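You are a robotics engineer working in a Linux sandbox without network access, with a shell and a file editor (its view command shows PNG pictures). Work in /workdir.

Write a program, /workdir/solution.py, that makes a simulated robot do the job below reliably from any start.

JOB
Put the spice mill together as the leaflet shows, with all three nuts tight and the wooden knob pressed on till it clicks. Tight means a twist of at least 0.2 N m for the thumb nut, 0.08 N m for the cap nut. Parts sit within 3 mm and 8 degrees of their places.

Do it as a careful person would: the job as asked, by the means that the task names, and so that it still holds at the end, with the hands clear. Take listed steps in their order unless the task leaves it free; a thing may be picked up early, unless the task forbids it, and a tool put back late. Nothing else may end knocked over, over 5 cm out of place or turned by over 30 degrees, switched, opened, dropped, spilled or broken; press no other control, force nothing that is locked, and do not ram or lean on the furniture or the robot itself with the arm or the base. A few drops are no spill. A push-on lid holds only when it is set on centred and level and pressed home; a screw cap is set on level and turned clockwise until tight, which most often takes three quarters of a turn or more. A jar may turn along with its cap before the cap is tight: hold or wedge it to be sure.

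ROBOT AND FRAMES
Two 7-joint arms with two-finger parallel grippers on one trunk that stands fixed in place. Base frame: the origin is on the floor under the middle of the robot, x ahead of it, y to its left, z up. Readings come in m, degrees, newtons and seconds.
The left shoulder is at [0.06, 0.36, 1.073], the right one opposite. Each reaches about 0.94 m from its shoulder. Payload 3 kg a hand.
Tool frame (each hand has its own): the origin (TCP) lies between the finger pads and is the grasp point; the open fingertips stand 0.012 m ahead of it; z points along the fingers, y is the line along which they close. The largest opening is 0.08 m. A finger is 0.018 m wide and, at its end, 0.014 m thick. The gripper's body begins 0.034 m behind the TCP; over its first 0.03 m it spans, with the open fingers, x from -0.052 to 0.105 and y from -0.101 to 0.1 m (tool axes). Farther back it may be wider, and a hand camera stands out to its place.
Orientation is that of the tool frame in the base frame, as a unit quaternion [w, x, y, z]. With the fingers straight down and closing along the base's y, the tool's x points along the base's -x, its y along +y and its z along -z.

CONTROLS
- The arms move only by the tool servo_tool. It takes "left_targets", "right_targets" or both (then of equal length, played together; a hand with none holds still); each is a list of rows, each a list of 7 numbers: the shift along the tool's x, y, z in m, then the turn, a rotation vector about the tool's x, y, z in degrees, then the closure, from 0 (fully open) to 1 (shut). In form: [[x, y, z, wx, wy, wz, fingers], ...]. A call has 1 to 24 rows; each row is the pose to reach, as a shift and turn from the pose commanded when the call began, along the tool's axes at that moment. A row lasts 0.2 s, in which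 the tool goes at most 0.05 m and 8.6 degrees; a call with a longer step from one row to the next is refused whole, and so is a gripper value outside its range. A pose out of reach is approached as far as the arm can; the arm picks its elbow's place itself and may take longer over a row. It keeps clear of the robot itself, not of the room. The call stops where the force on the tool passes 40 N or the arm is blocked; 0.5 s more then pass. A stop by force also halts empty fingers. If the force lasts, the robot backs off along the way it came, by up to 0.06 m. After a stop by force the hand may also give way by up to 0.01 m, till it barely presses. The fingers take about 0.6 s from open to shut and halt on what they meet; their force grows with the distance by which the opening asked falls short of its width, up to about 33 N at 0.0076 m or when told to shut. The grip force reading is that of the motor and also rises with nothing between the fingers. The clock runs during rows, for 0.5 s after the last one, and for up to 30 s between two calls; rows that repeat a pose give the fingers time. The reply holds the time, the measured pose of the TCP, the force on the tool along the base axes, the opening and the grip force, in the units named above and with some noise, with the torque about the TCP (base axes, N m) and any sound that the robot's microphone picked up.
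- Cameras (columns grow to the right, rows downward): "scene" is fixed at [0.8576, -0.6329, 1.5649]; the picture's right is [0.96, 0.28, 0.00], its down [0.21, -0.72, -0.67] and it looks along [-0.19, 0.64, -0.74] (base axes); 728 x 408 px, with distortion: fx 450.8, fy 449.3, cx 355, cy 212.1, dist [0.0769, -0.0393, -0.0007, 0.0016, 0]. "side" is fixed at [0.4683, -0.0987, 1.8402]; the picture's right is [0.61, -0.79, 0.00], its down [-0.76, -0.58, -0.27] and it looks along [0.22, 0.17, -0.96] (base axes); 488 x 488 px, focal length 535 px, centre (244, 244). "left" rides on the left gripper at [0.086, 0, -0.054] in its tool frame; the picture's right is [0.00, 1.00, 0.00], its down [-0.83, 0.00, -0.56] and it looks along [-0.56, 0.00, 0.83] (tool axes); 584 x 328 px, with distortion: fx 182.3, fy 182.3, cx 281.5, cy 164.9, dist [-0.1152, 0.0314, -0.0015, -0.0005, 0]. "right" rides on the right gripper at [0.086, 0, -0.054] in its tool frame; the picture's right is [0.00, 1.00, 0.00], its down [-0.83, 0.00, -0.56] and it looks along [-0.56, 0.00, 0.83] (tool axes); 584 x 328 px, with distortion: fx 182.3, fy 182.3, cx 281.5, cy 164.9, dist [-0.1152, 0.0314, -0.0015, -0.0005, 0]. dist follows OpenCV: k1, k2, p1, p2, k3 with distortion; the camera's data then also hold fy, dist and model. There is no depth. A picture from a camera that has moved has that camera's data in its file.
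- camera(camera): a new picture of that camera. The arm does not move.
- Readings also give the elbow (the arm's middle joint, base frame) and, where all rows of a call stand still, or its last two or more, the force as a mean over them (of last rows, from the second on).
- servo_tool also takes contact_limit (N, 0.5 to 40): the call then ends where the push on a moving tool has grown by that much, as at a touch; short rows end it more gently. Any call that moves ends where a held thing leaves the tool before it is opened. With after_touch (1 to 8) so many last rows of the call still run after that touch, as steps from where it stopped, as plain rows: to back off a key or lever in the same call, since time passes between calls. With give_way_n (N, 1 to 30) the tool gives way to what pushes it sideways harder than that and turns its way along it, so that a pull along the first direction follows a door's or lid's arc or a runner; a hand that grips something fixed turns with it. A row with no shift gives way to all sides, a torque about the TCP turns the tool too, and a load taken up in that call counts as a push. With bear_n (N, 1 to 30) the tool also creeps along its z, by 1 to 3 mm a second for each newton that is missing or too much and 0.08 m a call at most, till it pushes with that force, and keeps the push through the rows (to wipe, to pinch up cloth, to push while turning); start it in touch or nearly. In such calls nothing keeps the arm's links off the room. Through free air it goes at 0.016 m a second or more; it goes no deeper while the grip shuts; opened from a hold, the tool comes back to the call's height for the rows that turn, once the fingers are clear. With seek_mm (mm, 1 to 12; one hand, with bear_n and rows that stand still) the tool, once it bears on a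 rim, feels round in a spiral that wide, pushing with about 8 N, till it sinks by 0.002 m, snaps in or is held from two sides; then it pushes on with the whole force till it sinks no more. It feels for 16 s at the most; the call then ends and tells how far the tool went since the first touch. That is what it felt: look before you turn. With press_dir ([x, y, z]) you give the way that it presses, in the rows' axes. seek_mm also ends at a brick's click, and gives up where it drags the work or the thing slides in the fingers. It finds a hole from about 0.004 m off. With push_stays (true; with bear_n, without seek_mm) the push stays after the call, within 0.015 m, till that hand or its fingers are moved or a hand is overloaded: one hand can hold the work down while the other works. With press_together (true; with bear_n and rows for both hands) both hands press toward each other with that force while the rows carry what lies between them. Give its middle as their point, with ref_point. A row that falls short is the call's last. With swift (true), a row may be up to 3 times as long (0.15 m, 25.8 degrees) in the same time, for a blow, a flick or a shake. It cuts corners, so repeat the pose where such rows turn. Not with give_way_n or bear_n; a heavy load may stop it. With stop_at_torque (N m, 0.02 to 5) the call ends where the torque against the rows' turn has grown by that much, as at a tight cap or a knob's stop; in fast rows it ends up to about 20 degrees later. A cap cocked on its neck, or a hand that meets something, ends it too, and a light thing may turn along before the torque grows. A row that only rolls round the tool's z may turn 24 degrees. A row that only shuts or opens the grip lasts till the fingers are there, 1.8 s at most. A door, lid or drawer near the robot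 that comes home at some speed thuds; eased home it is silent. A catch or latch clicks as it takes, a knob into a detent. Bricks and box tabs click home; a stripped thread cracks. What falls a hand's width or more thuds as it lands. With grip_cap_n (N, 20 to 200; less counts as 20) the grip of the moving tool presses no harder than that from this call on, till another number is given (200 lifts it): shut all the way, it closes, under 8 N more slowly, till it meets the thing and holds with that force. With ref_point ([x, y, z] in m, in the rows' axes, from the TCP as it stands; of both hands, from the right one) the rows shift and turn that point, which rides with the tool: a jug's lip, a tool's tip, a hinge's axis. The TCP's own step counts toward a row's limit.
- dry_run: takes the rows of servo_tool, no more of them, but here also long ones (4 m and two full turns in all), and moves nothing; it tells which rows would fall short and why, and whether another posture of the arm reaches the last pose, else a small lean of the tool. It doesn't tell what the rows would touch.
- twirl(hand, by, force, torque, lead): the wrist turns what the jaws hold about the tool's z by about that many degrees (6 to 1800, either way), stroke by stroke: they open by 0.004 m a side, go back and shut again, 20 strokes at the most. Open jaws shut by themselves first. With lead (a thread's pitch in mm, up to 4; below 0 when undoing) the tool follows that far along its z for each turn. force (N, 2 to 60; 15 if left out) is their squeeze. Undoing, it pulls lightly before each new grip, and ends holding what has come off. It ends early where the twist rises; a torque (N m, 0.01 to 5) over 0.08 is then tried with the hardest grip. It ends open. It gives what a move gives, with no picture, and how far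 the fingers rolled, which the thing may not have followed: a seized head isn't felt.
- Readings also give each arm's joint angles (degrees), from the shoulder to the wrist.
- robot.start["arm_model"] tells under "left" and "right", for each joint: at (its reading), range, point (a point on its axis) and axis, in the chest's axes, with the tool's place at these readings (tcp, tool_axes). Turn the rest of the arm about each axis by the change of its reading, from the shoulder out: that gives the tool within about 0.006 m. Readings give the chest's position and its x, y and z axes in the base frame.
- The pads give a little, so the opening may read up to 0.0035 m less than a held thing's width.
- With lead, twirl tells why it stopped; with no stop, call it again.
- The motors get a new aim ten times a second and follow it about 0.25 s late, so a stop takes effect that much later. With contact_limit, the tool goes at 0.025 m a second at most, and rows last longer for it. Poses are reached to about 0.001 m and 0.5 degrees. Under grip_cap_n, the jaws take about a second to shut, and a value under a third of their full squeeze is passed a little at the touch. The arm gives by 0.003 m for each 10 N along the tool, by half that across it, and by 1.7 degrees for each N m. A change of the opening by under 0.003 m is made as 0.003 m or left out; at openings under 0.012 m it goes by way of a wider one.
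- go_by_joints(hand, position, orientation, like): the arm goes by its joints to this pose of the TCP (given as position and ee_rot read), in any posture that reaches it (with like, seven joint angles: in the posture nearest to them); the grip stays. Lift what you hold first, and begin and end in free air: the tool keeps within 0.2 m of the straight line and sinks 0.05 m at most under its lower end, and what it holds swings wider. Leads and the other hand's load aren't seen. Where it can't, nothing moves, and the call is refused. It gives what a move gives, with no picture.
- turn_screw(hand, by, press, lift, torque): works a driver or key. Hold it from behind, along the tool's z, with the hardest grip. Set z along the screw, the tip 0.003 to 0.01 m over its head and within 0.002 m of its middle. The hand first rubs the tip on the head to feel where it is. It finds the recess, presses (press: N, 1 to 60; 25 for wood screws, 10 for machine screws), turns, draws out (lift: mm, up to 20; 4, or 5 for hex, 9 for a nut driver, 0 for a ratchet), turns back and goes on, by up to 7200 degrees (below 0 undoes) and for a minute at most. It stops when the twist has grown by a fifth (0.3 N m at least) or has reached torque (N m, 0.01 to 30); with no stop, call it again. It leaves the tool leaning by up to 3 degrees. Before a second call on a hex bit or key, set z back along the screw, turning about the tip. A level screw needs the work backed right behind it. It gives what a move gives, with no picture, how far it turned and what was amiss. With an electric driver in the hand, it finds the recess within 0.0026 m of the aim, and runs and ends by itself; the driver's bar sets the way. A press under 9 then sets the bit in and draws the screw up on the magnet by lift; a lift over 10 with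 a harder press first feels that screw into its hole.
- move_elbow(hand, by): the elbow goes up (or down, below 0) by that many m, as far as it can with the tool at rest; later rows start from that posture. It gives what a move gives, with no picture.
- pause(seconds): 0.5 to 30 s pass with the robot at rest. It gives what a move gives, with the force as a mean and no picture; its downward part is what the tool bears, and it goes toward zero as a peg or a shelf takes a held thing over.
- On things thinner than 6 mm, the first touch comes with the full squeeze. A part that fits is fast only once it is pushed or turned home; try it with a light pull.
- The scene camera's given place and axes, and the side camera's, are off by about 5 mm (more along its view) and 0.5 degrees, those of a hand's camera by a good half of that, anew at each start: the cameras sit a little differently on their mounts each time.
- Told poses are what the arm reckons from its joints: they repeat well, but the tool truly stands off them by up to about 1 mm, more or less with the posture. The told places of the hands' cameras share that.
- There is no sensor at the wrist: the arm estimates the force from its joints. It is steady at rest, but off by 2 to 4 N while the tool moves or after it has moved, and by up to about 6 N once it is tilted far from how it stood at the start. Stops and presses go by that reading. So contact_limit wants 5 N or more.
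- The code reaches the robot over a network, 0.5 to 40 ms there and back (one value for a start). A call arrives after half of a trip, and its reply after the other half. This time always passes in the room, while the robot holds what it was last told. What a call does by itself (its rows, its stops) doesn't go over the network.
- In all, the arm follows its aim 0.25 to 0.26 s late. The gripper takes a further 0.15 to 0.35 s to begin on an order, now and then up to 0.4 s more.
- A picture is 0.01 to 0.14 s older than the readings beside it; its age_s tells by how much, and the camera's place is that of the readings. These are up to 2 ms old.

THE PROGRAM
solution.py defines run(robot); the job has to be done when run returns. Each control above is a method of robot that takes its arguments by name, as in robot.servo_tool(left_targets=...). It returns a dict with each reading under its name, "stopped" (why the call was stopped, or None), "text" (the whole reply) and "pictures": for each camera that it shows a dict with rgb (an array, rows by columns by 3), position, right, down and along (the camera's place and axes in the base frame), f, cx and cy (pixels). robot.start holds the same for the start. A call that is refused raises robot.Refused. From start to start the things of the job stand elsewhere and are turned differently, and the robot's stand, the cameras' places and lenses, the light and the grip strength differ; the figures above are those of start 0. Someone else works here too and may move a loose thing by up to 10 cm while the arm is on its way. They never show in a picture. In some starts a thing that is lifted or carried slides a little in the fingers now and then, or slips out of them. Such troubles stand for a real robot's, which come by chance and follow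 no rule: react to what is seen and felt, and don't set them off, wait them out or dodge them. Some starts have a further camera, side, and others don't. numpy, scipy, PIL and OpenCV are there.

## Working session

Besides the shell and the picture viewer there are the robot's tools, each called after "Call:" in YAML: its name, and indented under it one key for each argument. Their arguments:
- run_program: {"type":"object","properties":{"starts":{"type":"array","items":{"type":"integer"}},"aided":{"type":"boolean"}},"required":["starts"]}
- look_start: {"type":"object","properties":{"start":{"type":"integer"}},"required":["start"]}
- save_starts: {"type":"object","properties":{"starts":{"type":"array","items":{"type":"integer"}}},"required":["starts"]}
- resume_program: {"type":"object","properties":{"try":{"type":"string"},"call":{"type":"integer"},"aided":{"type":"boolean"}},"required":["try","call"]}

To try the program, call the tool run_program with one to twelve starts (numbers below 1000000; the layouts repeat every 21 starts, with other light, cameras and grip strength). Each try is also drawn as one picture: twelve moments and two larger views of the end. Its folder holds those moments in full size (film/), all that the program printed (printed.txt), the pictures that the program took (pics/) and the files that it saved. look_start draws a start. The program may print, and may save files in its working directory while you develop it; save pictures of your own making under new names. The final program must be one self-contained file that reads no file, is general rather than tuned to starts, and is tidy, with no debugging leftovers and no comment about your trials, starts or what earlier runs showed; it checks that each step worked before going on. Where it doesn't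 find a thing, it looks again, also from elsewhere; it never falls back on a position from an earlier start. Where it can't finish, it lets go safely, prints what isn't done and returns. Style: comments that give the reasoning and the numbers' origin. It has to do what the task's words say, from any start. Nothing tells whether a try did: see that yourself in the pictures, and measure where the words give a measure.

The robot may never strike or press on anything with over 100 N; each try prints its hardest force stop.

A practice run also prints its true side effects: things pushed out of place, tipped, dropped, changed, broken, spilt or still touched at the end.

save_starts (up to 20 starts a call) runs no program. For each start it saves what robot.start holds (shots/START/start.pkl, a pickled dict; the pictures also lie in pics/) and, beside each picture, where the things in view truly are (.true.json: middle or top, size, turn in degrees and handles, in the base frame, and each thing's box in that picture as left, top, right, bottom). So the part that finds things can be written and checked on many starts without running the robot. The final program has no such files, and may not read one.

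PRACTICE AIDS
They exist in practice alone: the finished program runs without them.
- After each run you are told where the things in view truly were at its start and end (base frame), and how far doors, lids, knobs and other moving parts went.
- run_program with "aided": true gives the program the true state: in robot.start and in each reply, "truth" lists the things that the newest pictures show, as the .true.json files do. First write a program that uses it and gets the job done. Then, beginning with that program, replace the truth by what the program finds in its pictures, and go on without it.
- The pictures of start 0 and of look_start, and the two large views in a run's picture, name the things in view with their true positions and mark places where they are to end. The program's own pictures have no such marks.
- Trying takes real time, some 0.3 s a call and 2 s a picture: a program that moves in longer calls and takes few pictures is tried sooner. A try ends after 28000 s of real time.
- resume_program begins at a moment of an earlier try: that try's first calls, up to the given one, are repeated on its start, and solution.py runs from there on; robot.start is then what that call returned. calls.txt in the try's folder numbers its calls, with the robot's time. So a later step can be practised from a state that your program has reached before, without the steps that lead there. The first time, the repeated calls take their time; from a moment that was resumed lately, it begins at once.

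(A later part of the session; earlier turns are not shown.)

```bash
cd /workdir; cat src/a_geom.py src/b_models.py src/c_view.py
```

```text
import itertools

import cv2
import numpy as np
from scipy.ndimage import map_coordinates, maximum_filter
from scipy.optimize import least_squares
from scipy.spatial import cKDTree
from scipy.spatial.transform import Rotation

# Lengths are millimetres and angles degrees throughout; only class Arm speaks metres to the robot.
X, Y, Z = np.eye(3)


def turn(axis, degrees):
    return Rotation.from_rotvec(np.asarray(axis, float) * degrees, degrees=True).as_matrix()


def heading(degrees):
    return np.array([np.cos(np.radians(degrees)), np.sin(np.radians(degrees)), 0.0])


def bearing(vector):
    return float(np.degrees(np.arctan2(vector[1], vector[0])))


def wrap(degrees, period=360.0):
    return (degrees + period / 2) % period - period / 2


def flat(vector):
    return float(np.hypot(vector[0], vector[1]))


def unit(vectors):
    return vectors / (np.linalg.norm(vectors, axis=-1, keepdims=True) + 1e-12)


class Pose:
    """A rigid placement: rotation R and origin p."""

    def __init__(self, p=(0, 0, 0), R=np.eye(3)):
        self.p, self.R = np.array(p, float), np.array(R, float)

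    @staticmethod
    def upright(p, yaw=0.0):
        return Pose(p, turn(Z, yaw))

    def __matmul__(self, other):
        return Pose(self.p + self.R @ other.p, self.R @ other.R)

    def __call__(self, points):
        return np.asarray(points, float) @ self.R.T + self.p

    def inverse(self):
        return Pose(-self.R.T @ self.p, self.R.T)

    def shifted(self, by):
        return Pose(self.p + by, self.R)

    def turned(self, axis, degrees, about=None):
        about, R = self.p if about is None else about, turn(axis, degrees)
        return Pose(about + R @ (self.p - about), R @ self.R)

    def angle_to(self, other):
        return float(np.degrees(Rotation.from_matrix(self.R.T @ other.R).magnitude()))

    def toward(self, other, share):
        spin = Rotation.from_matrix(self.R.T @ other.R).as_rotvec() * share
        return Pose(self.p + (other.p - self.p) * share, self.R @ Rotation.from_rotvec(spin).as_matrix())

    @property
    def yaw(self):
        return bearing(self.R[:, 0])

    @property
    def lean(self):
        return float(np.degrees(np.arccos(np.clip(self.R[2, 2], -1, 1))))


class Round:
    """An upright cylinder or cone from z0 to z1, of diameter d0 below and d1 above."""

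    def __init__(self, d0, z0, z1, d1=None, at=(0, 0), cut=False):
        self.r0, self.r1 = d0 / 2, (d0 if d1 is None else d1) / 2
        self.z0, self.z1, self.at, self.cut = z0, z1, np.array([*at, 0.0]), cut

    def depth(self, points):
        """How far points lie outside (below 0: inside), roughly."""
        z = points[..., 2]
        radius = self.r0 + (self.r1 - self.r0) * np.clip((z - self.z0) / (self.z1 - self.z0), 0, 1)
        out = np.hypot(points[..., 0] - self.at[0], points[..., 1] - self.at[1]) - radius
        return np.maximum(out, np.maximum(self.z0 - z, z - self.z1))

    def creases(self, step):
        for radius, z in ((self.r0, self.z0), (self.r1, self.z1)):
            angle = np.linspace(0, 2 * np.pi, max(12, int(2 * np.pi * radius / step)), endpoint=False)
            out = np.c_[np.cos(angle), np.sin(angle), 0 * angle]
            yield self.at + out * radius + Z * z, np.cross(Z, out)

    def outlines(self, eye, step):
        """The two lines along which sight rays from eye graze the side."""
        eye = eye - self.at
        radius = self.r0 + (self.r1 - self.r0) * (eye[2] - self.z0) / (self.z1 - self.z0)
        if abs(radius) < flat(eye):
            for side in (-1, 1):
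                out = heading(bearing(eye) + side * np.degrees(np.arccos(radius / flat(eye))))
                yield segment(self.at + out * self.r0 + Z * self.z0, self.at + out * self.r1 + Z * self.z1, step)


class Prism:
    """An upright prism over a convex polygon whose corners run anticlockwise."""

    def __init__(self, corners, z0, z1, cut=False):
        self.corners, self.z0, self.z1, self.cut = np.array(corners, float), z0, z1, cut
        along = unit(np.roll(self.corners, -1, 0) - self.corners)
        self.normals = np.c_[along[:, 1], -along[:, 0]]
        self.offsets = (self.normals * self.corners).sum(1)

    def depth(self, points):
        out = np.maximum(self.z0 - points[..., 2], points[..., 2] - self.z1)
        for (nx, ny), offset in zip(self.normals, self.offsets):
            out = np.maximum(out, points[..., 0] * nx + points[..., 1] * ny - offset)
        return out

    def creases(self, step):
        for a, b in zip(self.corners, np.roll(self.corners, -1, 0)):
            yield segment([*a, self.z0], [*b, self.z0], step)
            yield segment([*a, self.z1], [*b, self.z1], step)
            yield segment([*a, self.z0], [*a, self.z1], step)

    def outlines(self, eye, step):
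        return ()


def segment(a, b, step):
    a, b = np.array(a, float), np.array(b, float)
    count = max(2, int(np.linalg.norm(b - a) / step))
    return a + np.outer((np.arange(count) + 0.5) / count, b - a), np.tile(unit(b - a), (count, 1))


def box(x0, x1, y0, y1, z0, z1, cut=False):
    return Prism([(x0, y0), (x1, y0), (x1, y1), (x0, y1)], z0, z1, cut)


def hexagon(across_flats, z0, z1, cut=False):
    """A hexagon with two flats facing along x, as on all keyed parts of the mill."""
    return Prism([heading(30 + 60 * k)[:2] * across_flats / np.sqrt(3) for k in range(6)], z0, z1, cut)


class Shape:
    """A solid made by adding and cutting pieces in turn, with the edges that a camera can see on it."""

    def __init__(self, *pieces, step=1.2):
        self.pieces, self.step = pieces, step
        points, tangents = (np.vstack(c) for c in zip(*(c for p in pieces for c in p.creases(step))))
        # The share of a small circle round an edge that lies in the solid tells a sharp crease from
        # a shallow one, and both from lines that are buried or in the air.
        a = unit(np.cross(tangents, [0.3, 0.2, 1.0]))
        angle = (np.arange(24)[:, None, None] + 0.37) * np.pi / 12
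        ring = points + 0.3 * (a * np.cos(angle) + np.cross(tangents, a) * np.sin(angle))
        share = (self.depth(ring) < 0).mean(0)
        real = (share > 0.05) & (share < 0.95) & (abs(share - 0.5) > 0.03)
        self.points, self.tangents, self.sharp = points[real], tangents[real], abs(share[real] - 0.5) > 0.15
        self.low, self.high = self.points.min(0), self.points.max(0)
        self.radius = float(np.hypot(*self.points[:, :2].T).max())
        # Points all over the surface, 4 mm apart, for the hand's clearance.
        grid = np.stack(np.meshgrid(*(np.arange(a - 1, b + 3, 4.0) for a, b in zip(self.low, self.high))), -1).reshape(-1, 3)
        grid = grid[abs(self.depth(grid)) <= 2]
        slope = unit(np.stack([self.depth(grid + 0.05 * e) - self.depth(grid - 0.05 * e) for e in (X, Y, Z)], 1))
        self.skin = np.vstack([grid - slope * self.depth(grid)[:, None], self.points[::2]])

    def depth(self, points):
        out = np.full(points.shape[:-1], 1e6)
        for piece in self.pieces:
            out = np.maximum(out, -piece.depth(points)) if piece.cut else np.minimum(out, piece.depth(points))
        return out

    def blocks(self, points, eye, margin=-0.12):
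        """Whether the solid, grown by margin, stands between each of points and eye."""
        rays = unit(eye - points) + 1e-9
        ends = (np.stack([self.low - 2 - margin, self.high + 2 + margin])[:, None] - points) / rays
        near = np.maximum(ends.min(0).max(1), 0.5)
        far = np.minimum(ends.max(0).min(1), np.linalg.norm(eye - points, axis=1))
        blocked, crossing = np.zeros(len(points), bool), far > near
        steps = near[crossing] + (far - near)[crossing] * np.linspace(0, 1, 48)[:, None] ** 1.7
        blocked[crossing] = (self.depth(points[crossing] + steps[..., None] * rays[crossing]) < margin).any(0)
        return blocked

    def edges(self, eye):
        """Points and tangents of the sharp creases and the outlines that are seen from eye."""
        behind = self.points + unit(self.points - eye) * np.array([0.5, 1.5])[:, None, None]
        wanted = self.sharp | (self.depth(behind) > 0).all(0)
        points, tangents = [self.points[wanted]], [self.tangents[wanted]]
        for piece in self.pieces:
            if not piece.cut:
                for line, along in piece.outlines(eye, self.step):
                    bare = abs(self.depth(line)) < 0.05
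                    points.append(line[bare])
                    tangents.append(along[bare])
        points, tangents = np.vstack(points), np.vstack(tangents)
        seen = ~self.blocks(points, eye)
        return points[seen], tangents[seen]


def lathe(*profile):
    """Pieces of a turned body from (diameter, height) pairs, bottom to top."""
    return [Round(d0, z0, z1, d1) for (d0, z0), (d1, z1) in zip(profile, profile[1:]) if z1 > z0]


def bore(diameter, z0, z1, top=None, at=(0, 0)):
    return Round(diameter, z0 - 0.01, z1 + 0.01, top, at, cut=True)


TABLE = 740.0
STUDS = (-50.0, 50.0)
CASE = Shape(box(-74.5, 74.5, -64.5, 64.5, 0, 14), box(-63, 63, -52, 52, 14, 84),
             box(-27.9, 27.9, -52.01, 40, 14, 52.6, cut=True), Round(62, 84, 93), hexagon(46.1, 84, 93.01, cut=True),
             bore(34, 60, 84), Round(16, 60, 80), bore(10, 60, 80),
             *(Round(d, z0, z1, at=(x, 0)) for x in STUDS for d, z0, z1 in ((11.8, 84, 140), (5.6, 140, 160))), step=2)
HOLDER = Shape(box(-30, 30, -30, 30, 0, 26), bore(10, 7, 26), step=1.5)
SHAFT = Shape(Round(9.4, 0, 19), Round(16, 19, 23), hexagon(10, 23, 40.6), Round(9.4, 40.6, 110.5),
              hexagon(7.9, 110.5, 120.8), Round(5.6, 120.8, 130.5))
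DRAWER = Shape(box(-25.9, 25.9, 0, 83, 0, 36), box(-22.9, 22.9, 3, 79.7, 3.8, 36.01, cut=True),
               box(-29.5, 29.5, -8.5, 0, 0, 43), step=2)
CONE = Shape(Round(29, 0, 24.4, 21.6), hexagon(10.6, -0.01, 24.41, cut=True), step=0.8)
RING = Shape(hexagon(44.6, 0, 21.3), bore(34.4, 0, 21.3, 33.3))
HOPPER = Shape(Round(59.6, 0, 12), Round(59.6, 12, 41.7, 82.3), bore(53.4, 12, 41.7, 76.1), bore(40.7, 0, 12), step=2)
BRIDGE = Shape(box(-62.8, 62.8, -13, 13, 0, 10), bore(17, 0, 10), *(bore(7.2, 0, 10, at=(x, 0)) for x in STUDS))
BUSH = Shape(Round(15.5, 0, 10), Round(23.8, 10, 20), bore(10.1, 0, 20))
NUT = Shape(Round(15.5, 0, 5), Round(26.8, 5, 15), bore(6.4, 0, 15))
SPACER = Shape(Round(27.8, 0, 12), bore(10.4, 0, 12))
CRANK = Shape(Round(25, 0, 10), box(0, 85, -6.5, 6.5, 0, 7.8), Round(19.7, 0, 10, at=(85, 0)),
              Round(5.9, 10, 26, at=(85, 0)), hexagon(8.8, -0.01, 10.01, cut=True))
CAP = Shape(*lathe((26.2, 0), (26.2, 16), (21.6, 19.3), (10, 21)))
KNOB = Shape(*lathe((18.8, 0), (18.8, 17), (25.8, 21.5), (25.8, 30.5), (21, 32.5), (12, 34)))

FINGER = Shape(box(-9, 9, 0, 14.5, -9, 12), box(-10, 10, 2, 20, -22, -6), box(-11, 11, 6, 27, -36, -18), step=3)
PALM = Shape(box(-20, 20, -101, 101, -60, -34), step=8)
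CAMERA = Pose([86, 0, -54], np.c_[[0, 1, 0], [-0.8271, 0, -0.5621], [-0.5621, 0, 0.8271]])


def hand_pieces(width):
    return [(PALM, Pose()), (FINGER, Pose(Y * width / 2)), (FINGER, Pose.upright(-Y * width / 2, 180))]


class View:
    """One picture with its camera. mount corrects the told place of the camera; tool and width say where the hand was."""

    def __init__(self, picture, mount=None, tool=None, width=0.0):
        self.rgb = np.asarray(picture["rgb"], np.float32)
        left, _, right = np.linalg.svd(np.c_[picture["right"], picture["down"], picture["along"]])
        self.told = Pose(np.asarray(picture["position"]) * 1000, left @ right)
        self.camera = self.told @ (mount or Pose())
        self.focal = np.array([picture["f"], picture.get("fy", picture["f"])], float)
        self.centre = np.array([picture["cx"], picture["cy"]], float)
        self.dist = np.array(picture.get("dist", np.zeros(5)), float)
        self.tool, self.width = tool, width
        self.smooth = cv2.GaussianBlur(self.rgb, (0, 0), 0.6)

    def project(self, points, camera=None):
        local = (camera or self.camera).inverse()(points)
        x, y = (local[..., i] / np.maximum(local[..., 2], 1.0) for i in (0, 1))
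        k1, k2, p1, p2, k3 = self.dist
        r2 = np.minimum(x * x + y * y, 6.0)  # the lens polynomial holds only within the picture
        scale = 1 + r2 * (k1 + r2 * (k2 + r2 * k3))
        bent = np.stack([x * scale + 2 * p1 * x * y + p2 * (r2 + 2 * x * x),
                         y * scale + 2 * p2 * x * y + p1 * (r2 + 2 * y * y)], -1)
        return bent * self.focal + self.centre

    def shows(self, points, hiding=(), border=4):
        """Which points lie in the picture, clear of the hand and of the (shape, pose) pairs in hiding."""
        pixel = self.project(points)
        ok = (pixel > border).all(-1) & (pixel < np.array(self.rgb.shape[1::-1]) - 1 - border).all(-1)
        if self.tool is not None:
            hiding = [*hiding, *((shape, self.tool @ pose) for shape, pose in hand_pieces(self.width))]
        for shape, pose in hiding:
            local = pose.inverse()
            ok[ok] = ~shape.blocks(local(points[ok]), local(self.camera.p), margin=1.0)
        return ok

    def colours(self, pixels):
        return np.stack([map_coordinates(self.smooth[..., c], [pixels[..., 1], pixels[..., 0]], order=1, mode="nearest")
                         for c in range(3)], -1)


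class Trace:
    """The edges of a shape as one view should show them, with the picture's contrast across each."""

    STEP = 0.5  # pixels between samples across an edge

    def __init__(self, view, shape, pose, span, hiding=()):
        points, tangents = shape.edges(pose.inverse()(view.camera.p))
        seen = view.shows(pose(points), hiding)
        points, tangents = points[seen], tangents[seen]
        pixels = view.project(pose(points))
        along = view.project(pose(points + tangents)) - pixels
        # An edge that points at the camera has no direction in the picture.
        broad = np.linalg.norm(along, axis=1) * np.linalg.norm(pose(points) - view.camera.p, axis=1) > 0.25 * view.focal[0]
        self.view, self.points, self.pixels, along = view, points[broad], pixels[broad], unit(along[broad])
        self.normals = np.c_[-along[:, 1], along[:, 0]]
        self.offsets = np.arange(-span, span + 0.01, self.STEP)
        across = np.arange(-span - 0.5, span + 0.51, self.STEP)[:, None] * self.normals[:, None]
        colour = sum(view.colours((self.pixels + side * along)[:, None] + across) for side in (-0.9, 0, 0.9)) / 3
        # Contrast counts relative to brightness, so that edges in the shade weigh as much as lit ones.
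        level = colour.mean((1, 2))[:, None] + 40
        self.contrast = np.linalg.norm(colour[:, 2:] - colour[:, :-2], axis=2) / level

    def shift(self, pose, camera=None):
        """How many pixels each edge moves across itself when the shape takes another pose."""
        return ((self.view.project(pose(self.points), camera) - self.pixels) * self.normals).sum(1)

    def support(self, shifts):
        """The summed edge evidence, at most 1 a point, for each row of shifts."""
        index = np.rint((shifts - self.offsets[0]) / self.STEP).astype(int)
        inside = (index >= 0) & (index < len(self.offsets))
        evidence = self.contrast / (self.contrast + 0.12)
        return (evidence[np.arange(len(self.points)), np.clip(index, 0, len(self.offsets) - 1)] * inside).sum(-1)

    def peaks(self, spread):
        """The offset of the likeliest real edge for each point, and a weight that is 0 where there is none."""
        c, rows = self.contrast, np.arange(len(self.points))
        is_peak = (c[:, 1:-1] >= c[:, :-2]) & (c[:, 1:-1] > c[:, 2:])
        merit = is_peak * c[:, 1:-1] * np.exp(-0.5 * (self.offsets[1:-1] / spread) ** 2)
        best = merit.argmax(1) + 1
        before, top, after = c[rows, best - 1], c[rows, best], c[rows, best + 1]
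        found = self.offsets[best] + self.STEP * 0.5 * (before - after) / np.minimum(before - 2 * top + after, -1e-9)
        weight = (merit.max(1) > 0) * np.clip((top - 0.03) / 0.15, 0, 1)
        return np.where(weight > 0, found, 0.0), weight


def displaced(pose, freedoms, amounts):
    """pose moved by amounts along freedoms: ("slide", direction, reach) or ("spin", axis, reach, centre)."""
    moved = pose
    for (kind, axis, _, *centre), amount in zip(freedoms, amounts):
        moved = moved.shifted(axis * amount) if kind == "slide" else moved.turned(axis, amount, *centre)
    return moved


def on_top(reach, yaw_reach=None):
    """The freedoms of a thing that stands upright."""
    return [("slide", X, reach), ("slide", Y, reach)] + ([] if yaw_reach is None else [("spin", Z, yaw_reach)])


def fit(views, shape, pose, freedoms, hiding=()):
    """Fit shape to the edges in views, starting from pose.

    Each freedom is first searched on a grid as far as its reach, then all are refined together.
    Returns the pose and the share of the expected edges that were found within a pixel of it.
    """
    def linear(traces):
        return [np.stack([t.shift(displaced(pose, freedoms, 0.1 * e)) / 0.1 for e in np.eye(len(freedoms))], 1) for t in traces]

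    def trace(span):
        return [t for t in (Trace(v, shape, pose, span, hiding) for v in views) if len(t.points) > 5]

    reach = np.array([f[2] for f in freedoms], float)
    traces = trace(3)
    if traces and reach.any():
        rates = np.max([np.percentile(abs(j), 90, axis=0) for j in linear(traces)], axis=0)
        traces = trace(min(30, int(np.linalg.norm(rates * reach)) + 2))
        # One grid step moves the edges by about a pixel.
        axes = [np.linspace(-r, r, 2 * min(int(np.ceil(r * rate)), 10) + 1) for r, rate in zip(reach, rates)]
        grid = np.array(list(itertools.product(*axes)))
        score = sum(np.concatenate([t.support(part @ j.T) for part in np.array_split(grid, len(grid) // 500 + 1)])
                    for t, j in zip(traces, linear(traces)))
        pose = displaced(pose, freedoms, grid[np.argmax(score)])
    quality = 0.0
    for spread in (1.5, 1.0, 0.8):
        traces = trace(3)
        if not traces:
            return pose, 0.0
        slopes = np.vstack(linear(traces))
        found, weight = (np.concatenate(c) for c in zip(*(t.peaks(spread) for t in traces)))
        amounts = np.zeros(len(freedoms))
        for _ in range(6):
            w = weight / (1 + ((found - slopes @ amounts) / (0.5 * spread)) ** 2)
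            amounts = np.linalg.solve((slopes.T * w) @ slopes + 0.05 * np.eye(len(freedoms)), (slopes.T * w) @ found)
        pose = displaced(pose, freedoms, amounts)
        quality = float(((abs(found - slopes @ amounts) < 1.0) * np.minimum(1, 3 * weight)).mean())
    return pose, quality


def fit_mount(views, shape, pose, spreads=(2.5, 1.5, 1.0, 0.8)):
    """Where a hand's camera truly sits, from views of one standing shape taken with the wrist turned differently.

    Returns the mount (the true camera in the told camera's axes), the shape's pose and the share of edges found.
    """
    mount, stands = views[0].told.inverse() @ views[0].camera, on_top(0, 0)

    def moved(amounts):
        step = Pose(amounts[:3], Rotation.from_rotvec(amounts[3:6], degrees=True).as_matrix())
        return mount @ step, displaced(pose, stands, amounts[6:])

    for spread in spreads:
        traces = [Trace(view, shape, pose, int(2 * spread) + 2) for view in views]
        found, weight = (np.concatenate(c) for c in zip(*(t.peaks(spread) for t in traces)))

        def misses(amounts):
            camera, place = moved(amounts)
            return weight * (np.concatenate([t.shift(place, t.view.told @ camera) for t in traces]) - found)

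        best = least_squares(misses, np.zeros(9), loss="cauchy", f_scale=0.5 * spread)
        mount, pose = moved(best.x)
        for view in views:
            view.camera = view.told @ mount
    return mount, pose, float(((abs(best.fun) < 1) * np.minimum(1, 3 * weight)).mean())
```

```bash
cd /workdir; cat src/d_arm.py src/e_plan.py src/g_bench.py src/h_eyes.py
```

```text
def pointing(toward, tilt=0.0, roll=0.0):
    """The tool's axes with its camera side toward a bearing, and the fingers tilted from straight down that way."""
    return turn(Z, toward) @ turn(Y, -tilt) @ np.diag([1.0, -1.0, -1.0]) @ turn(X, roll)


def stretch(shoulder, pose):
    """How far the wrist must be from the shoulder: it lies 207 mm behind the TCP and 88 mm off the tool's axis."""
    arm = pose.p - pose.R[:, 2] * 207 - shoulder
    along = arm @ pose.R[:, 2]
    return float(np.hypot(along, np.sqrt(max(arm @ arm - along ** 2, 0)) - 88))


class Arm:
    """One arm. Every move is planned from the measured pose, so errors don't add up."""

    def __init__(self, robot, name):
        self.robot, self.name, self.side = robot, name, 1 if name == "left" else -1
        self.shoulder = np.array([60.0, 360.0 * self.side, 1073.0])
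        self.reply, self.mount = robot.start, Pose()
        self.model = robot.start["arm_model"][name]
        self.load, self.held = None, None  # the part in the fingers, and its pose in the tool's axes
        self.closure = 1.0 if self.squeeze > 8 else float(np.clip(1 - self.width / 80, 0, 1))

    def read(self, key):
        return self.reply[f"{self.name}_{key}"]

    @property
    def pose(self):
        w, x, y, z = self.read("ee_rot")
        return Pose(np.array(self.read("position")) * 1000, Rotation.from_quat([x, y, z, w]).as_matrix())

    @property
    def width(self):
        return self.read("gripper_width") * 1000

    @property
    def squeeze(self):
        return self.read("grasp_force")

    @property
    def force(self):
        return np.array(self.reply.get(f"{self.name}_mean force", self.read("wrist_force")))

    def rows(self, poses):
        here, rows, last = self.pose.inverse(), [], np.zeros(3)
        for step in (here @ pose for pose in poses):
            # Past half a turn the rotation vector has to grow on, not flip over.
            spin = Rotation.from_matrix(step.R).as_rotvec(degrees=True)
            last = min(spin, spin - 360 * unit(spin), key=lambda option: np.linalg.norm(option - last))
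            rows.append([*map(float, step.p / 1000), *map(float, last), self.closure])
        return rows

    def servo(self, rows, **options):
        self.reply = self.robot.servo_tool(**{f"{self.name}_targets": rows}, **options)
        self.closure = rows[-1][6]
        return not self.reply["stopped"] and not any("out of reach" in key for key in self.reply)

    def play(self, poses, **options):
        """Follow poses; False if the arm was stopped or fell short."""
        return all(self.servo(self.rows(poses[i:i + 24]), **options) for i in range(0, len(poses), 24))

    def winding(self, pose):
        """The bearing of the tool's x, counted so that the wrist's dead zone is never crossed."""
        middle = bearing(pose.p - self.shoulder) + 132 * self.side
        return middle + wrap(bearing(pose.R[:, 1]) + 90 - middle)

    def between(self, a, b, step=35.0, swing=7.0):
        """Poses from a to b, the TCP in a straight line and the wrist turning the way that it can."""
        spin = self.winding(b) - self.winding(a)
        unspun = b.turned(Z, -spin)
        count = int(max(1, np.ceil(np.linalg.norm(b.p - a.p) / step), np.ceil(np.hypot(spin, a.angle_to(unspun)) / swing)))
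        return [a.toward(unspun, k / count).turned(Z, spin * k / count) for k in range(1, count + 1)]

    def drawn_in(self, a, b, step=25.0, swing=6.0):
        """The poses between a and b, drawn in toward the shoulder where a turning wrist would be out of reach."""
        limit = max(705, stretch(self.shoulder, a), stretch(self.shoulder, b)) + 1
        poses = []
        for pose in self.between(a, b, step, swing):
            while stretch(self.shoulder, pose) > limit:
                pose = pose.shifted(-2 * heading(bearing(pose.p - self.shoulder)))
            poses.append(pose)
        return poses

    def move(self, *goals, step=25.0, **options):
        """Go through goals; False if the arm was stopped or fell short."""
        return all(self.play(self.drawn_in(self.pose, goal, step), **options) for goal in goals)

    def settle(self, goal, within=0.6):
        """Go to goal, and take up what the servo leaves over."""
        for _ in range(3):
            if np.linalg.norm(self.pose.p - goal.p) < within and self.pose.angle_to(goal) < 0.3:
                break
            if not self.move(goal, step=5, contact_limit=10):
                break

    def can(self, *goals):
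        """Whether the joints allow the way through goals from the posture that the arm has now."""
        stations = [self.pose, *goals]
        poses = [pose for a, b in zip(stations, goals) for pose in self.drawn_in(a, b, step=150, swing=30)]
        reply = self.robot.dry_run(**{f"{self.name}_targets": self.rows(poses[:24])})
        return not any("fall short" in key for key in reply)

    def tool_at(self, joints):
        """The tool's pose at these joint angles."""
        chain, model = Pose(Z * self.shoulder[2]), self.model
        for angle, at, point, axis in zip(joints, model["at"], np.array(model["point"]) * 1000, model["axis"]):
            chain = chain @ Pose().turned(unit(np.array(axis)), angle - at, point)
        return chain @ Pose(np.array(model["tcp"]) * 1000, Rotation.from_matrix(np.transpose(model["tool_axes"])).as_matrix())

    def posture(self, tool):
        """Joint angles that reach tool with the elbow up and the forearm little rolled, or None if there are none."""
        def misses(joints):
            miss = tool.inverse() @ self.tool_at(joints)
            return [*miss.p, *(3 * Rotation.from_matrix(miss.R).as_rotvec(degrees=True)), joints[2] / 50, joints[4] / 100]

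        out = bearing(tool.p - self.shoulder)
        low, high = np.transpose(self.model["range"]) + [[4], [-4]]
        first = np.clip([-out * self.side, 45, 0, 85, 0, 30, (self.winding(tool) - out) * self.side - 180], low + 1, high - 1)
        best = least_squares(misses, first, bounds=(low, high), ftol=1e-3)
        return best.x if np.linalg.norm(best.fun[:6]) < 1 else None

    def unwind(self, goal):
        """Go to goal by the joints, into a plain posture."""
        joints, (x, y, z, w) = self.posture(goal), Rotation.from_matrix(goal.R).as_quat()
        self.reply = self.robot.go_by_joints(hand=self.name, position=(goal.p / 1000).tolist(), orientation=[float(c) for c in (w, x, y, z)],
                                             **({} if joints is None else {"like": joints.tolist()}))

    def fingers(self, width, **options):
        self.servo([[0.0] * 6 + [float(np.clip(1 - width / 80, 0, 1))]], **options)

    def look(self):
        picture = self.robot.camera(camera=self.name)["pictures"][self.name]
        return View(picture, self.mount, self.pose, self.width)


class Hold:
    """A way to hold a part: the tool's pose in the part's axes, the part's width there, and the turns
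    about the part's own axis at which the same hold can be taken. cost ranks it among the others."""

    def __init__(self, tool, width, turns, cost):
        self.tool, self.width, self.turns, self.cost = tool, width, turns, cost


ALL_ROUND = range(0, 360, 10)


def pinches(width, point, tilts, turns=ALL_ROUND, toward=0, cost=0.0):
    """Holds with upright pads and the TCP at point. The first tilt is the best."""
    return [Hold(Pose(point, pointing(toward, tilt)), width, turns, cost + abs(tilt - tilts[0]) / 15) for tilt in tilts]


class Part:
    """period is the turn after which the part looks the same (10 stands for a round one), seat its place in the
    case's axes, and entry how far over that place it begins to go over the shaft or a stud."""

    def __init__(self, name, shape, period, seat=None, entry=0, holds=()):
        self.name, self.shape, self.period, self.entry, self.holds = name, shape, period, entry, holds
        self.seat = None if seat is None else Pose(seat)
        self.pose, self.seated = None, False
        self.spare_holds, self.key, self.short = (), None, 0.0


def make_parts():
    # At a tilt of 35 degrees the hand's camera looks straight down, past the held part onto its seat.
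    # A tilted fingertip's lowest corner lies 15 mm under the TCP; the heights keep it 1.5 mm or more over the table
    # and over what lies round the seat. Cone and ring go 80 mm down the shaft, which passes the palm at 42 degrees.
    tilts, along_bar = (35, 45, 25, 15), (10, 0, 20, 30, 40, -10, -20)
    # The hopper is wider than the jaws, so they take its wall, which leans by 21 degrees, at the rim.
    rim = [Hold(Pose([-38.5, 0, 38.9], turn(Y, -21) @ pointing(side, 38)), 4.0, ALL_ROUND, 0) for side in (-90, 90)]
    bar = [hold for x in (-28, 0, 28) for hold in pinches(26, (x, 0, 16.7), along_bar, (0, 180))]
    hub = pinches(23.6, (0, 0, 16.7), along_bar, (-20, -10, 0, 10, 20, 160, 170, 180, 190, 200))
    pin = [hold for toward in range(0, 360, 30) for hold in pinches(5.9, (85, 0, 27), (35, 45), [0], toward)]
    nut = pinches(26.8, (0, 0, 19), (*tilts, 0))
    parts = [Part("case", CASE, 360), Part("holder", HOLDER, 90),
             Part("drawer", DRAWER, 360, (0, -52, 14), 0, pinches(59, (0, -4.5, 30), (45, 35), [0], 90)),
             Part("shaft", SHAFT, 60, (0, 0, 60.5), 20, pinches(9.4, (0, 0, 100), tilts)),
             Part("cone", CONE, 60, (0, 0, 84), 108, pinches(24, (-6, 0, 26.5), (42, 50), range(0, 360, 5))),
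             Part("ring", RING, 60, (0, 0, 84), 108, pinches(44.6, (0, -6, 26), (42, 50), range(0, 360, 60), 90)),
             Part("hopper", HOPPER, 10, (0, 0, 97), 95, rim),
             Part("bridge", BRIDGE, 180, (0, 0, 140), 52, bar),
             Part("bush", BUSH, 10, (0, 0, 140), 52, pinches(23.4, (0, 0, 26.5), tilts)),
             Part("thumb nut", NUT, 10, (STUDS[0], 0, 150), 10, nut),
             Part("second thumb nut", NUT, 10, (STUDS[1], 0, 150), 10, nut),
             Part("spacer", SPACER, 10, (0, 0, 160), 32, pinches(27.8, (0, 0, 17), tilts)),
             Part("crank", CRANK, 360, (0, 0, 172), 20, hub),
             Part("cap nut", CAP, 10, (0, 0, 182), 10, pinches(26.2, (0, 0, 19), (*tilts, 0))),
             Part("knob", KNOB, 10, (85, 0, 182), 16, pinches(25.8, (0, 0, 33), tilts))]
    parts = {part.name: part for part in parts}
    parts["crank"].spare_holds = pin
    parts['cone'].key, parts['crank'].key = 17, 9
    for n in ('thumb nut','second thumb nut','cap nut'): parts[n].short = 6
    parts['knob'].short = -5
    return parts


def hand_boxes(opening):
    """The hand as boxes (lowest and highest corner) in the tool's axes; the fingertips come first."""
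    half = opening / 2
    fingers = [((-x, half, z0), (x, half + y, z1)) for x, y, z0, z1 in
               ((9, 14, -9, 12), (9.5, 17.5, -14, -9), (10, 21.5, -19, -14), (11, 26, -36, -19))]
    boxes = [box for low, high in fingers for box in ((low, high), ((low[0], -high[1], low[2]), (high[0], -low[1], high[2])))]
    return np.array(boxes + [((-17, -101, -70), (17, 101, -34)), ((-32, -103, -110), (32, 103, -70)),  # palm
                             ((-53, -35, -95), (-17, 35, -44)),  # the housing opposite the camera
                             ((17, -16, -80), (80, 16, -65)), ((78, -14, -80), (106, 14, -46)),  # camera
                             ((-50, -50, -260), (50, 50, -110))], float)  # wrist


def gap(pose, boxes, cloud, within=25.0):
    """The least distance, up to within, between boxes that stand at pose and the points of cloud."""
    points = pose.inverse()(cloud)
    points = points[((points > boxes[:, 0].min(0) - within) & (points < boxes[:, 1].max(0) + within)).all(1)]
    for low, high in boxes if len(points) else ():
        outside = np.maximum(np.maximum(low - points, points - high), 0)
        within = min(within, float(np.sqrt(np.einsum("ij,ij->i", outside, outside).min())))
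    return within


def wrist_of(arm, tool):
    back = arm.shoulder - tool.p
    return tool.p - tool.R[:, 2] * 207 + 88 * unit(back - tool.R[:, 2] * (back @ tool.R[:, 2]))


def wrist_gap(arm, tool, cloud):
    """The wrist's joints fill a ball of 75 mm."""
    return float(np.linalg.norm(cloud - wrist_of(arm, tool), axis=1).min(initial=500.0)) - 75


def room(arm, tool, opening, cloud, way=Z):
    """The least gap between the hand and the points of cloud or the table, as it comes to tool from along way."""
    boxes = hand_boxes(opening)
    corners = np.stack([np.where(corner, boxes[8:, 1], boxes[8:, 0]) for corner in itertools.product((0, 1), repeat=3)])
    cloud = cloud[np.hypot(*(cloud - tool.p)[:, :2].T) < 330]
    gaps = [gap(tool.shifted(way * lift), boxes, cloud, 10) for lift in (0, 8, 20, 40, 70, 110)]
    return min(tool(corners)[..., 2].min() - TABLE, wrist_gap(arm, tool, cloud), *gaps)


def wrist_bend(arm, tool):
    """Roughly the sixth joint's angle with the elbow up, from the upper arm's 327 mm and the forearm's 393 mm."""
    out = heading(bearing(tool.p - arm.shoulder))
    wrist = wrist_of(arm, tool) - arm.shoulder
    span = np.linalg.norm(wrist)
    inner = np.arccos(np.clip((393 ** 2 + span ** 2 - 327 ** 2) / (2 * 393 * span), -1, 1))
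    return 78 + np.degrees(np.arcsin(wrist[2] / span) - inner - np.arctan2(tool.R[:, 2] @ out, -tool.R[2, 2]))


def strain(arm, tool):
    """How ill a pose suits the arm; infinite where it is out of reach or near the wrist's dead zone."""
    length = max(stretch(arm.shoulder, tool.shifted(Z * lift)) for lift in (0, 60))
    twist = (arm.winding(tool) - bearing(tool.p - arm.shoulder)) * arm.side
    if length > 714 or not -35 < twist < 290:
        return np.inf
    # The sixth joint ends at -33 degrees; near that the elbow has to swing far out.
    return max(length - 690, 0) / 10 + abs(twist - 10) / 60 + max(-18 - wrist_bend(arm, tool), 0) / 6


def effort(arm, tool, opening, cloud, way=Z, wanted=7.0):
    """The cost of bringing the hand to tool: its strain, and each millimetre of room that is lacking."""
    cost = strain(arm, tool)
    if cost < np.inf:
        free = room(arm, tool, opening, cloud, way)
        cost += max(wanted - free, 0) if free > 1.2 else np.inf
    return cost


class Plan:
    """One move of a part: the arm, the tool's pose in the part's axes, the jaws' width and where the part goes."""

    def __init__(self, cost, arm, grip, width, goal):
        self.cost, self.arm, self.grip, self.width, self.goal = cost, arm, grip, width, goal


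def opening_for(width):
    return min(80.0, width + 16)


def grips(arms, part, pose, cloud, holds):
    """The holds that can be taken on part at pose, as {(arm, hold): {turn: cost}}."""
    holds = [hold for hold in holds if gap(hold.tool, hand_boxes(0)[8:], part.shape.skin) > 3]
    found = {(arm, hold): {angle: effort(arm, pose @ Pose.upright((0, 0, 0), angle) @ hold.tool, opening_for(hold.width), cloud)
                           for angle in hold.turns} for arm in arms for hold in holds}
    found = {key: {angle: cost for angle, cost in costs.items() if cost < np.inf} for key, costs in found.items()}
    return {key: costs for key, costs in found.items() if costs}


def plans(part, takes, goal, cloud, way=Z):
    """The moves that bring part from one of the grips in takes to goal, or to a pose that looks like it; best first."""
    found = []
    for (arm, hold), costs in takes.items():
        placing = {}
        for (angle, cost), spin in itertools.product(costs.items(), range(0, 360, part.period)):
            total = (angle + spin) % 360
            if total not in placing:
                placing[total] = effort(arm, goal @ Pose.upright((0, 0, 0), total) @ hold.tool, hold.width + 5, cloud, way, 5.0)
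            if placing[total] < np.inf:
                found.append((cost + placing[total] + hold.cost, arm, hold, angle, spin))
    found.sort(key=lambda option: option[0])
    return [Plan(cost, arm, Pose.upright((0, 0, 0), angle) @ hold.tool, hold.width, goal.turned(Z, spin))
            for cost, arm, hold, angle, spin in found[:200]]


class Mishap(Exception):
    """A step went wrong in a way that another attempt may put right."""


class Bench:
    """What stands on the table, and the arms' moves among it."""

    def __init__(self, robot):
        self.robot, self.parts = robot, make_parts()
        self.arms, self.case = [Arm(robot, "left"), Arm(robot, "right")], self.parts["case"]
        self.working = list(self.arms)  # the arms that are not parked

    def standing(self, *but):
        return [part for part in self.parts.values() if part.pose is not None and part not in but]

    def cloud(self, *but):
        return np.vstack([np.zeros((0, 3)), *(part.pose(part.shape.skin) for part in self.standing(*but))])

    def hiding(self, part, within=130):
        """The neighbours that may hide some of part."""
        return [(other.shape, other.pose) for other in self.standing(part) if flat(other.pose.p - part.pose.p) < within]

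    def move_case(self, pose):
        """Take a new pose of the case; what is mounted on it goes along."""
        change = pose @ self.case.pose.inverse()
        for part in self.standing():
            if part.seated or part is self.case:
                part.pose = change @ part.pose

    def clearance(self, arm, tool, cloud):
        """The least gap between the hand with its load, at tool, and the points of cloud or the table."""
        cloud = cloud[cloud[:, 2] > tool.p[2] - 150]
        least = min(tool.p[2] - 15 - TABLE, gap(tool, hand_boxes(arm.width), cloud), wrist_gap(arm, tool, cloud))
        if arm.load:
            shape, pose = arm.load.shape, tool @ arm.held
            least = min(least, pose(shape.points)[:, 2].min() - TABLE, gap(pose, np.array([[shape.low, shape.high]]), cloud))
        return least

    def route(self, arm, start, goal):
        """The stations from start to goal: up, across at the lowest level that clears everything by 15 mm, and down."""
        cloud = self.cloud(arm.load)
        for level in range(int(min(start.p[2], goal.p[2])), 1120, 15):
            a, b = (pose.shifted(Z * max(0, level - pose.p[2])) for pose in (start, goal))
            if all(self.clearance(arm, tool, cloud) >= 15 for tool in arm.drawn_in(a, b)):
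                break
        return [pose for before, pose in zip((start, a, b), (a, b, goal)) if np.linalg.norm(pose.p - before.p) + pose.angle_to(before) > 0.5]

    def aloft(self, arm, pose):
        """pose, raised to where a move by the joints clears the mill and the leaflet: it may sink by 50 mm and stray by 200."""
        pose = pose.shifted(Z * max(0, 1070 - pose.p[2]))
        while pose.p[0] > 760 or stretch(arm.shoulder, pose) > 690:
            pose = pose.shifted(-10 * heading(bearing(pose.p - arm.shoulder)))
        return pose

    def go(self, arm, goal, *then):
        """Bring the tool to goal, in a posture from which it can go on through then. Straight moves let
        the elbow wander and may wind the wrist up to its stops; a move by the joints puts that right."""
        joints = arm.read("joint angles")
        if abs(joints[2]) > 60 or abs(joints[4]) > 110 or not arm.can(*self.route(arm, arm.pose, goal), *then):
            self.note("unwind", arm, joints)
            arm.move(*self.route(arm, arm.pose, self.aloft(arm, arm.pose)))
            if arm.reply["stopped"]:
                raise Mishap(f"the {arm.name} arm was held up on its way")
            arm.unwind(self.aloft(arm, goal))
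            self.note("unwound", arm, arm.read("joint angles"))
        if arm.reply["stopped"] and arm.load and arm.width < 1.5 or not arm.move(*self.route(arm, arm.pose, goal)):
            raise Mishap(f"the {arm.name} arm was held up on its way")

    def travel(self, arm, goal, *then):
        """As go, with the other arm out of the way."""
        for other in [other for other in self.working if other is not arm]:
            self.park(other)
        self.working = [arm]
        self.go(arm, goal, *then)

    def park(self, arm):
        """Take the arm off the table, to its own side."""
        toward = np.clip(arm.winding(arm.pose) * arm.side, 70, 180) * arm.side
        self.go(arm, Pose([610, 430 * arm.side, 1090], pointing(toward)))
        self.working = [other for other in self.working if other is not arm]


def eye_pose(target, distance, toward, tilt):
    """The tool's pose that puts target in the middle of the hand camera's picture."""
    R = pointing(toward, tilt)
    return Pose(target - R @ (CAMERA.p + CAMERA.R[:, 2] * distance), R)


class Eyes(Bench):
    """Finding things with the hands' cameras."""

    def view_from(self, arm, pose):
        while stretch(arm.shoulder, pose) > 700:
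            pose = pose.shifted(-5 * heading(bearing(pose.p - arm.shoulder)))
        self.travel(arm, pose)
        return arm.look()

    def calibrate(self, arm):
        """Find how the arm's camera truly sits on its mount, from four views of the case with the wrist turned differently."""
        case, out = self.case.pose, bearing(self.case.pose.p - arm.shoulder)
        views = [self.view_from(arm, eye_pose(case([0, 0, 100]), distance, out + twist * arm.side, tilt))
                 for twist, tilt, distance in ((180, 0, 210), (90, 0, 210), (0, 20, 220), (0, 45, 200))]
        # Each view alone finds the case off by the camera's shift, turned as the camera was.
        seen = [fit([view], CASE, case, [*on_top(10), ("slide", Z, 10)])[0].p for view in views]
        solution = np.linalg.lstsq(np.vstack([np.c_[np.eye(3, 2), -view.told.R] for view in views]), np.concatenate(seen - Z * TABLE), rcond=None)[0]
        for view in views:
            view.camera = view.told @ Pose(solution[2:])
        arm.mount, case, quality = fit_mount(views, CASE, Pose([*solution[:2], TABLE], case.R))
        self.note("mount", arm, case, quality)
        if quality < 0.6:
            raise Mishap("the case was not seen well")
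        self.move_case(case)
        return views

    def confirm(self, arm, part, reach):
        """Look at part from where the hand is, and take its place from that picture."""
        yaw = reach if part.period > 90 else {CONE: 30, RING: 8}.get(part.shape) if reach > 3 else None
        view = arm.look()
        pose, quality = fit([view], part.shape, part.pose, on_top(reach, yaw), self.hiding(part))
        self.note("confirm", view, part, pose, quality)
        if quality < 0.4:
            raise Mishap(f"the {part.name} is not where it was")
        part.pose = pose

    def sight(self, arm):
        """Measure the held part and the case in one picture, so that the camera's own errors cancel."""
        part, view, tool = arm.load, arm.look(), arm.pose
        pads = unit(tool.R[:, 1] * [1, 1, 0])
        freedoms = [("slide", np.cross(pads, Z), 3), ("slide", pads, 1)] + [("spin", Z, 2)] * (part.shape in (CRANK, BRIDGE, DRAWER))
        pose, quality = fit([view], part.shape, tool @ arm.held, freedoms)
        case, case_quality = fit([view], CASE, self.case.pose, on_top(3, 1), [(part.shape, pose), *self.hiding(self.case, 100)])
        self.note("sight", view, arm, pose, quality, case, case_quality)
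        if case_quality < 0.55:
            raise Mishap("the case is not where it was")
        self.move_case(case)
        arm.held = tool.inverse() @ pose

    def see_case(self, arm, reach=3):
        """Take the case's place anew, as this arm sees it."""
        view = arm.look()
        case, quality = fit([view], CASE, self.case.pose, on_top(reach, reach / 2), self.hiding(self.case, 100))
        self.note("case", case.p - self.case.pose.p, case.yaw - self.case.pose.yaw, quality)
        if quality < 0.55:
            raise Mishap("the case is not where it was")
        self.move_case(case)
```

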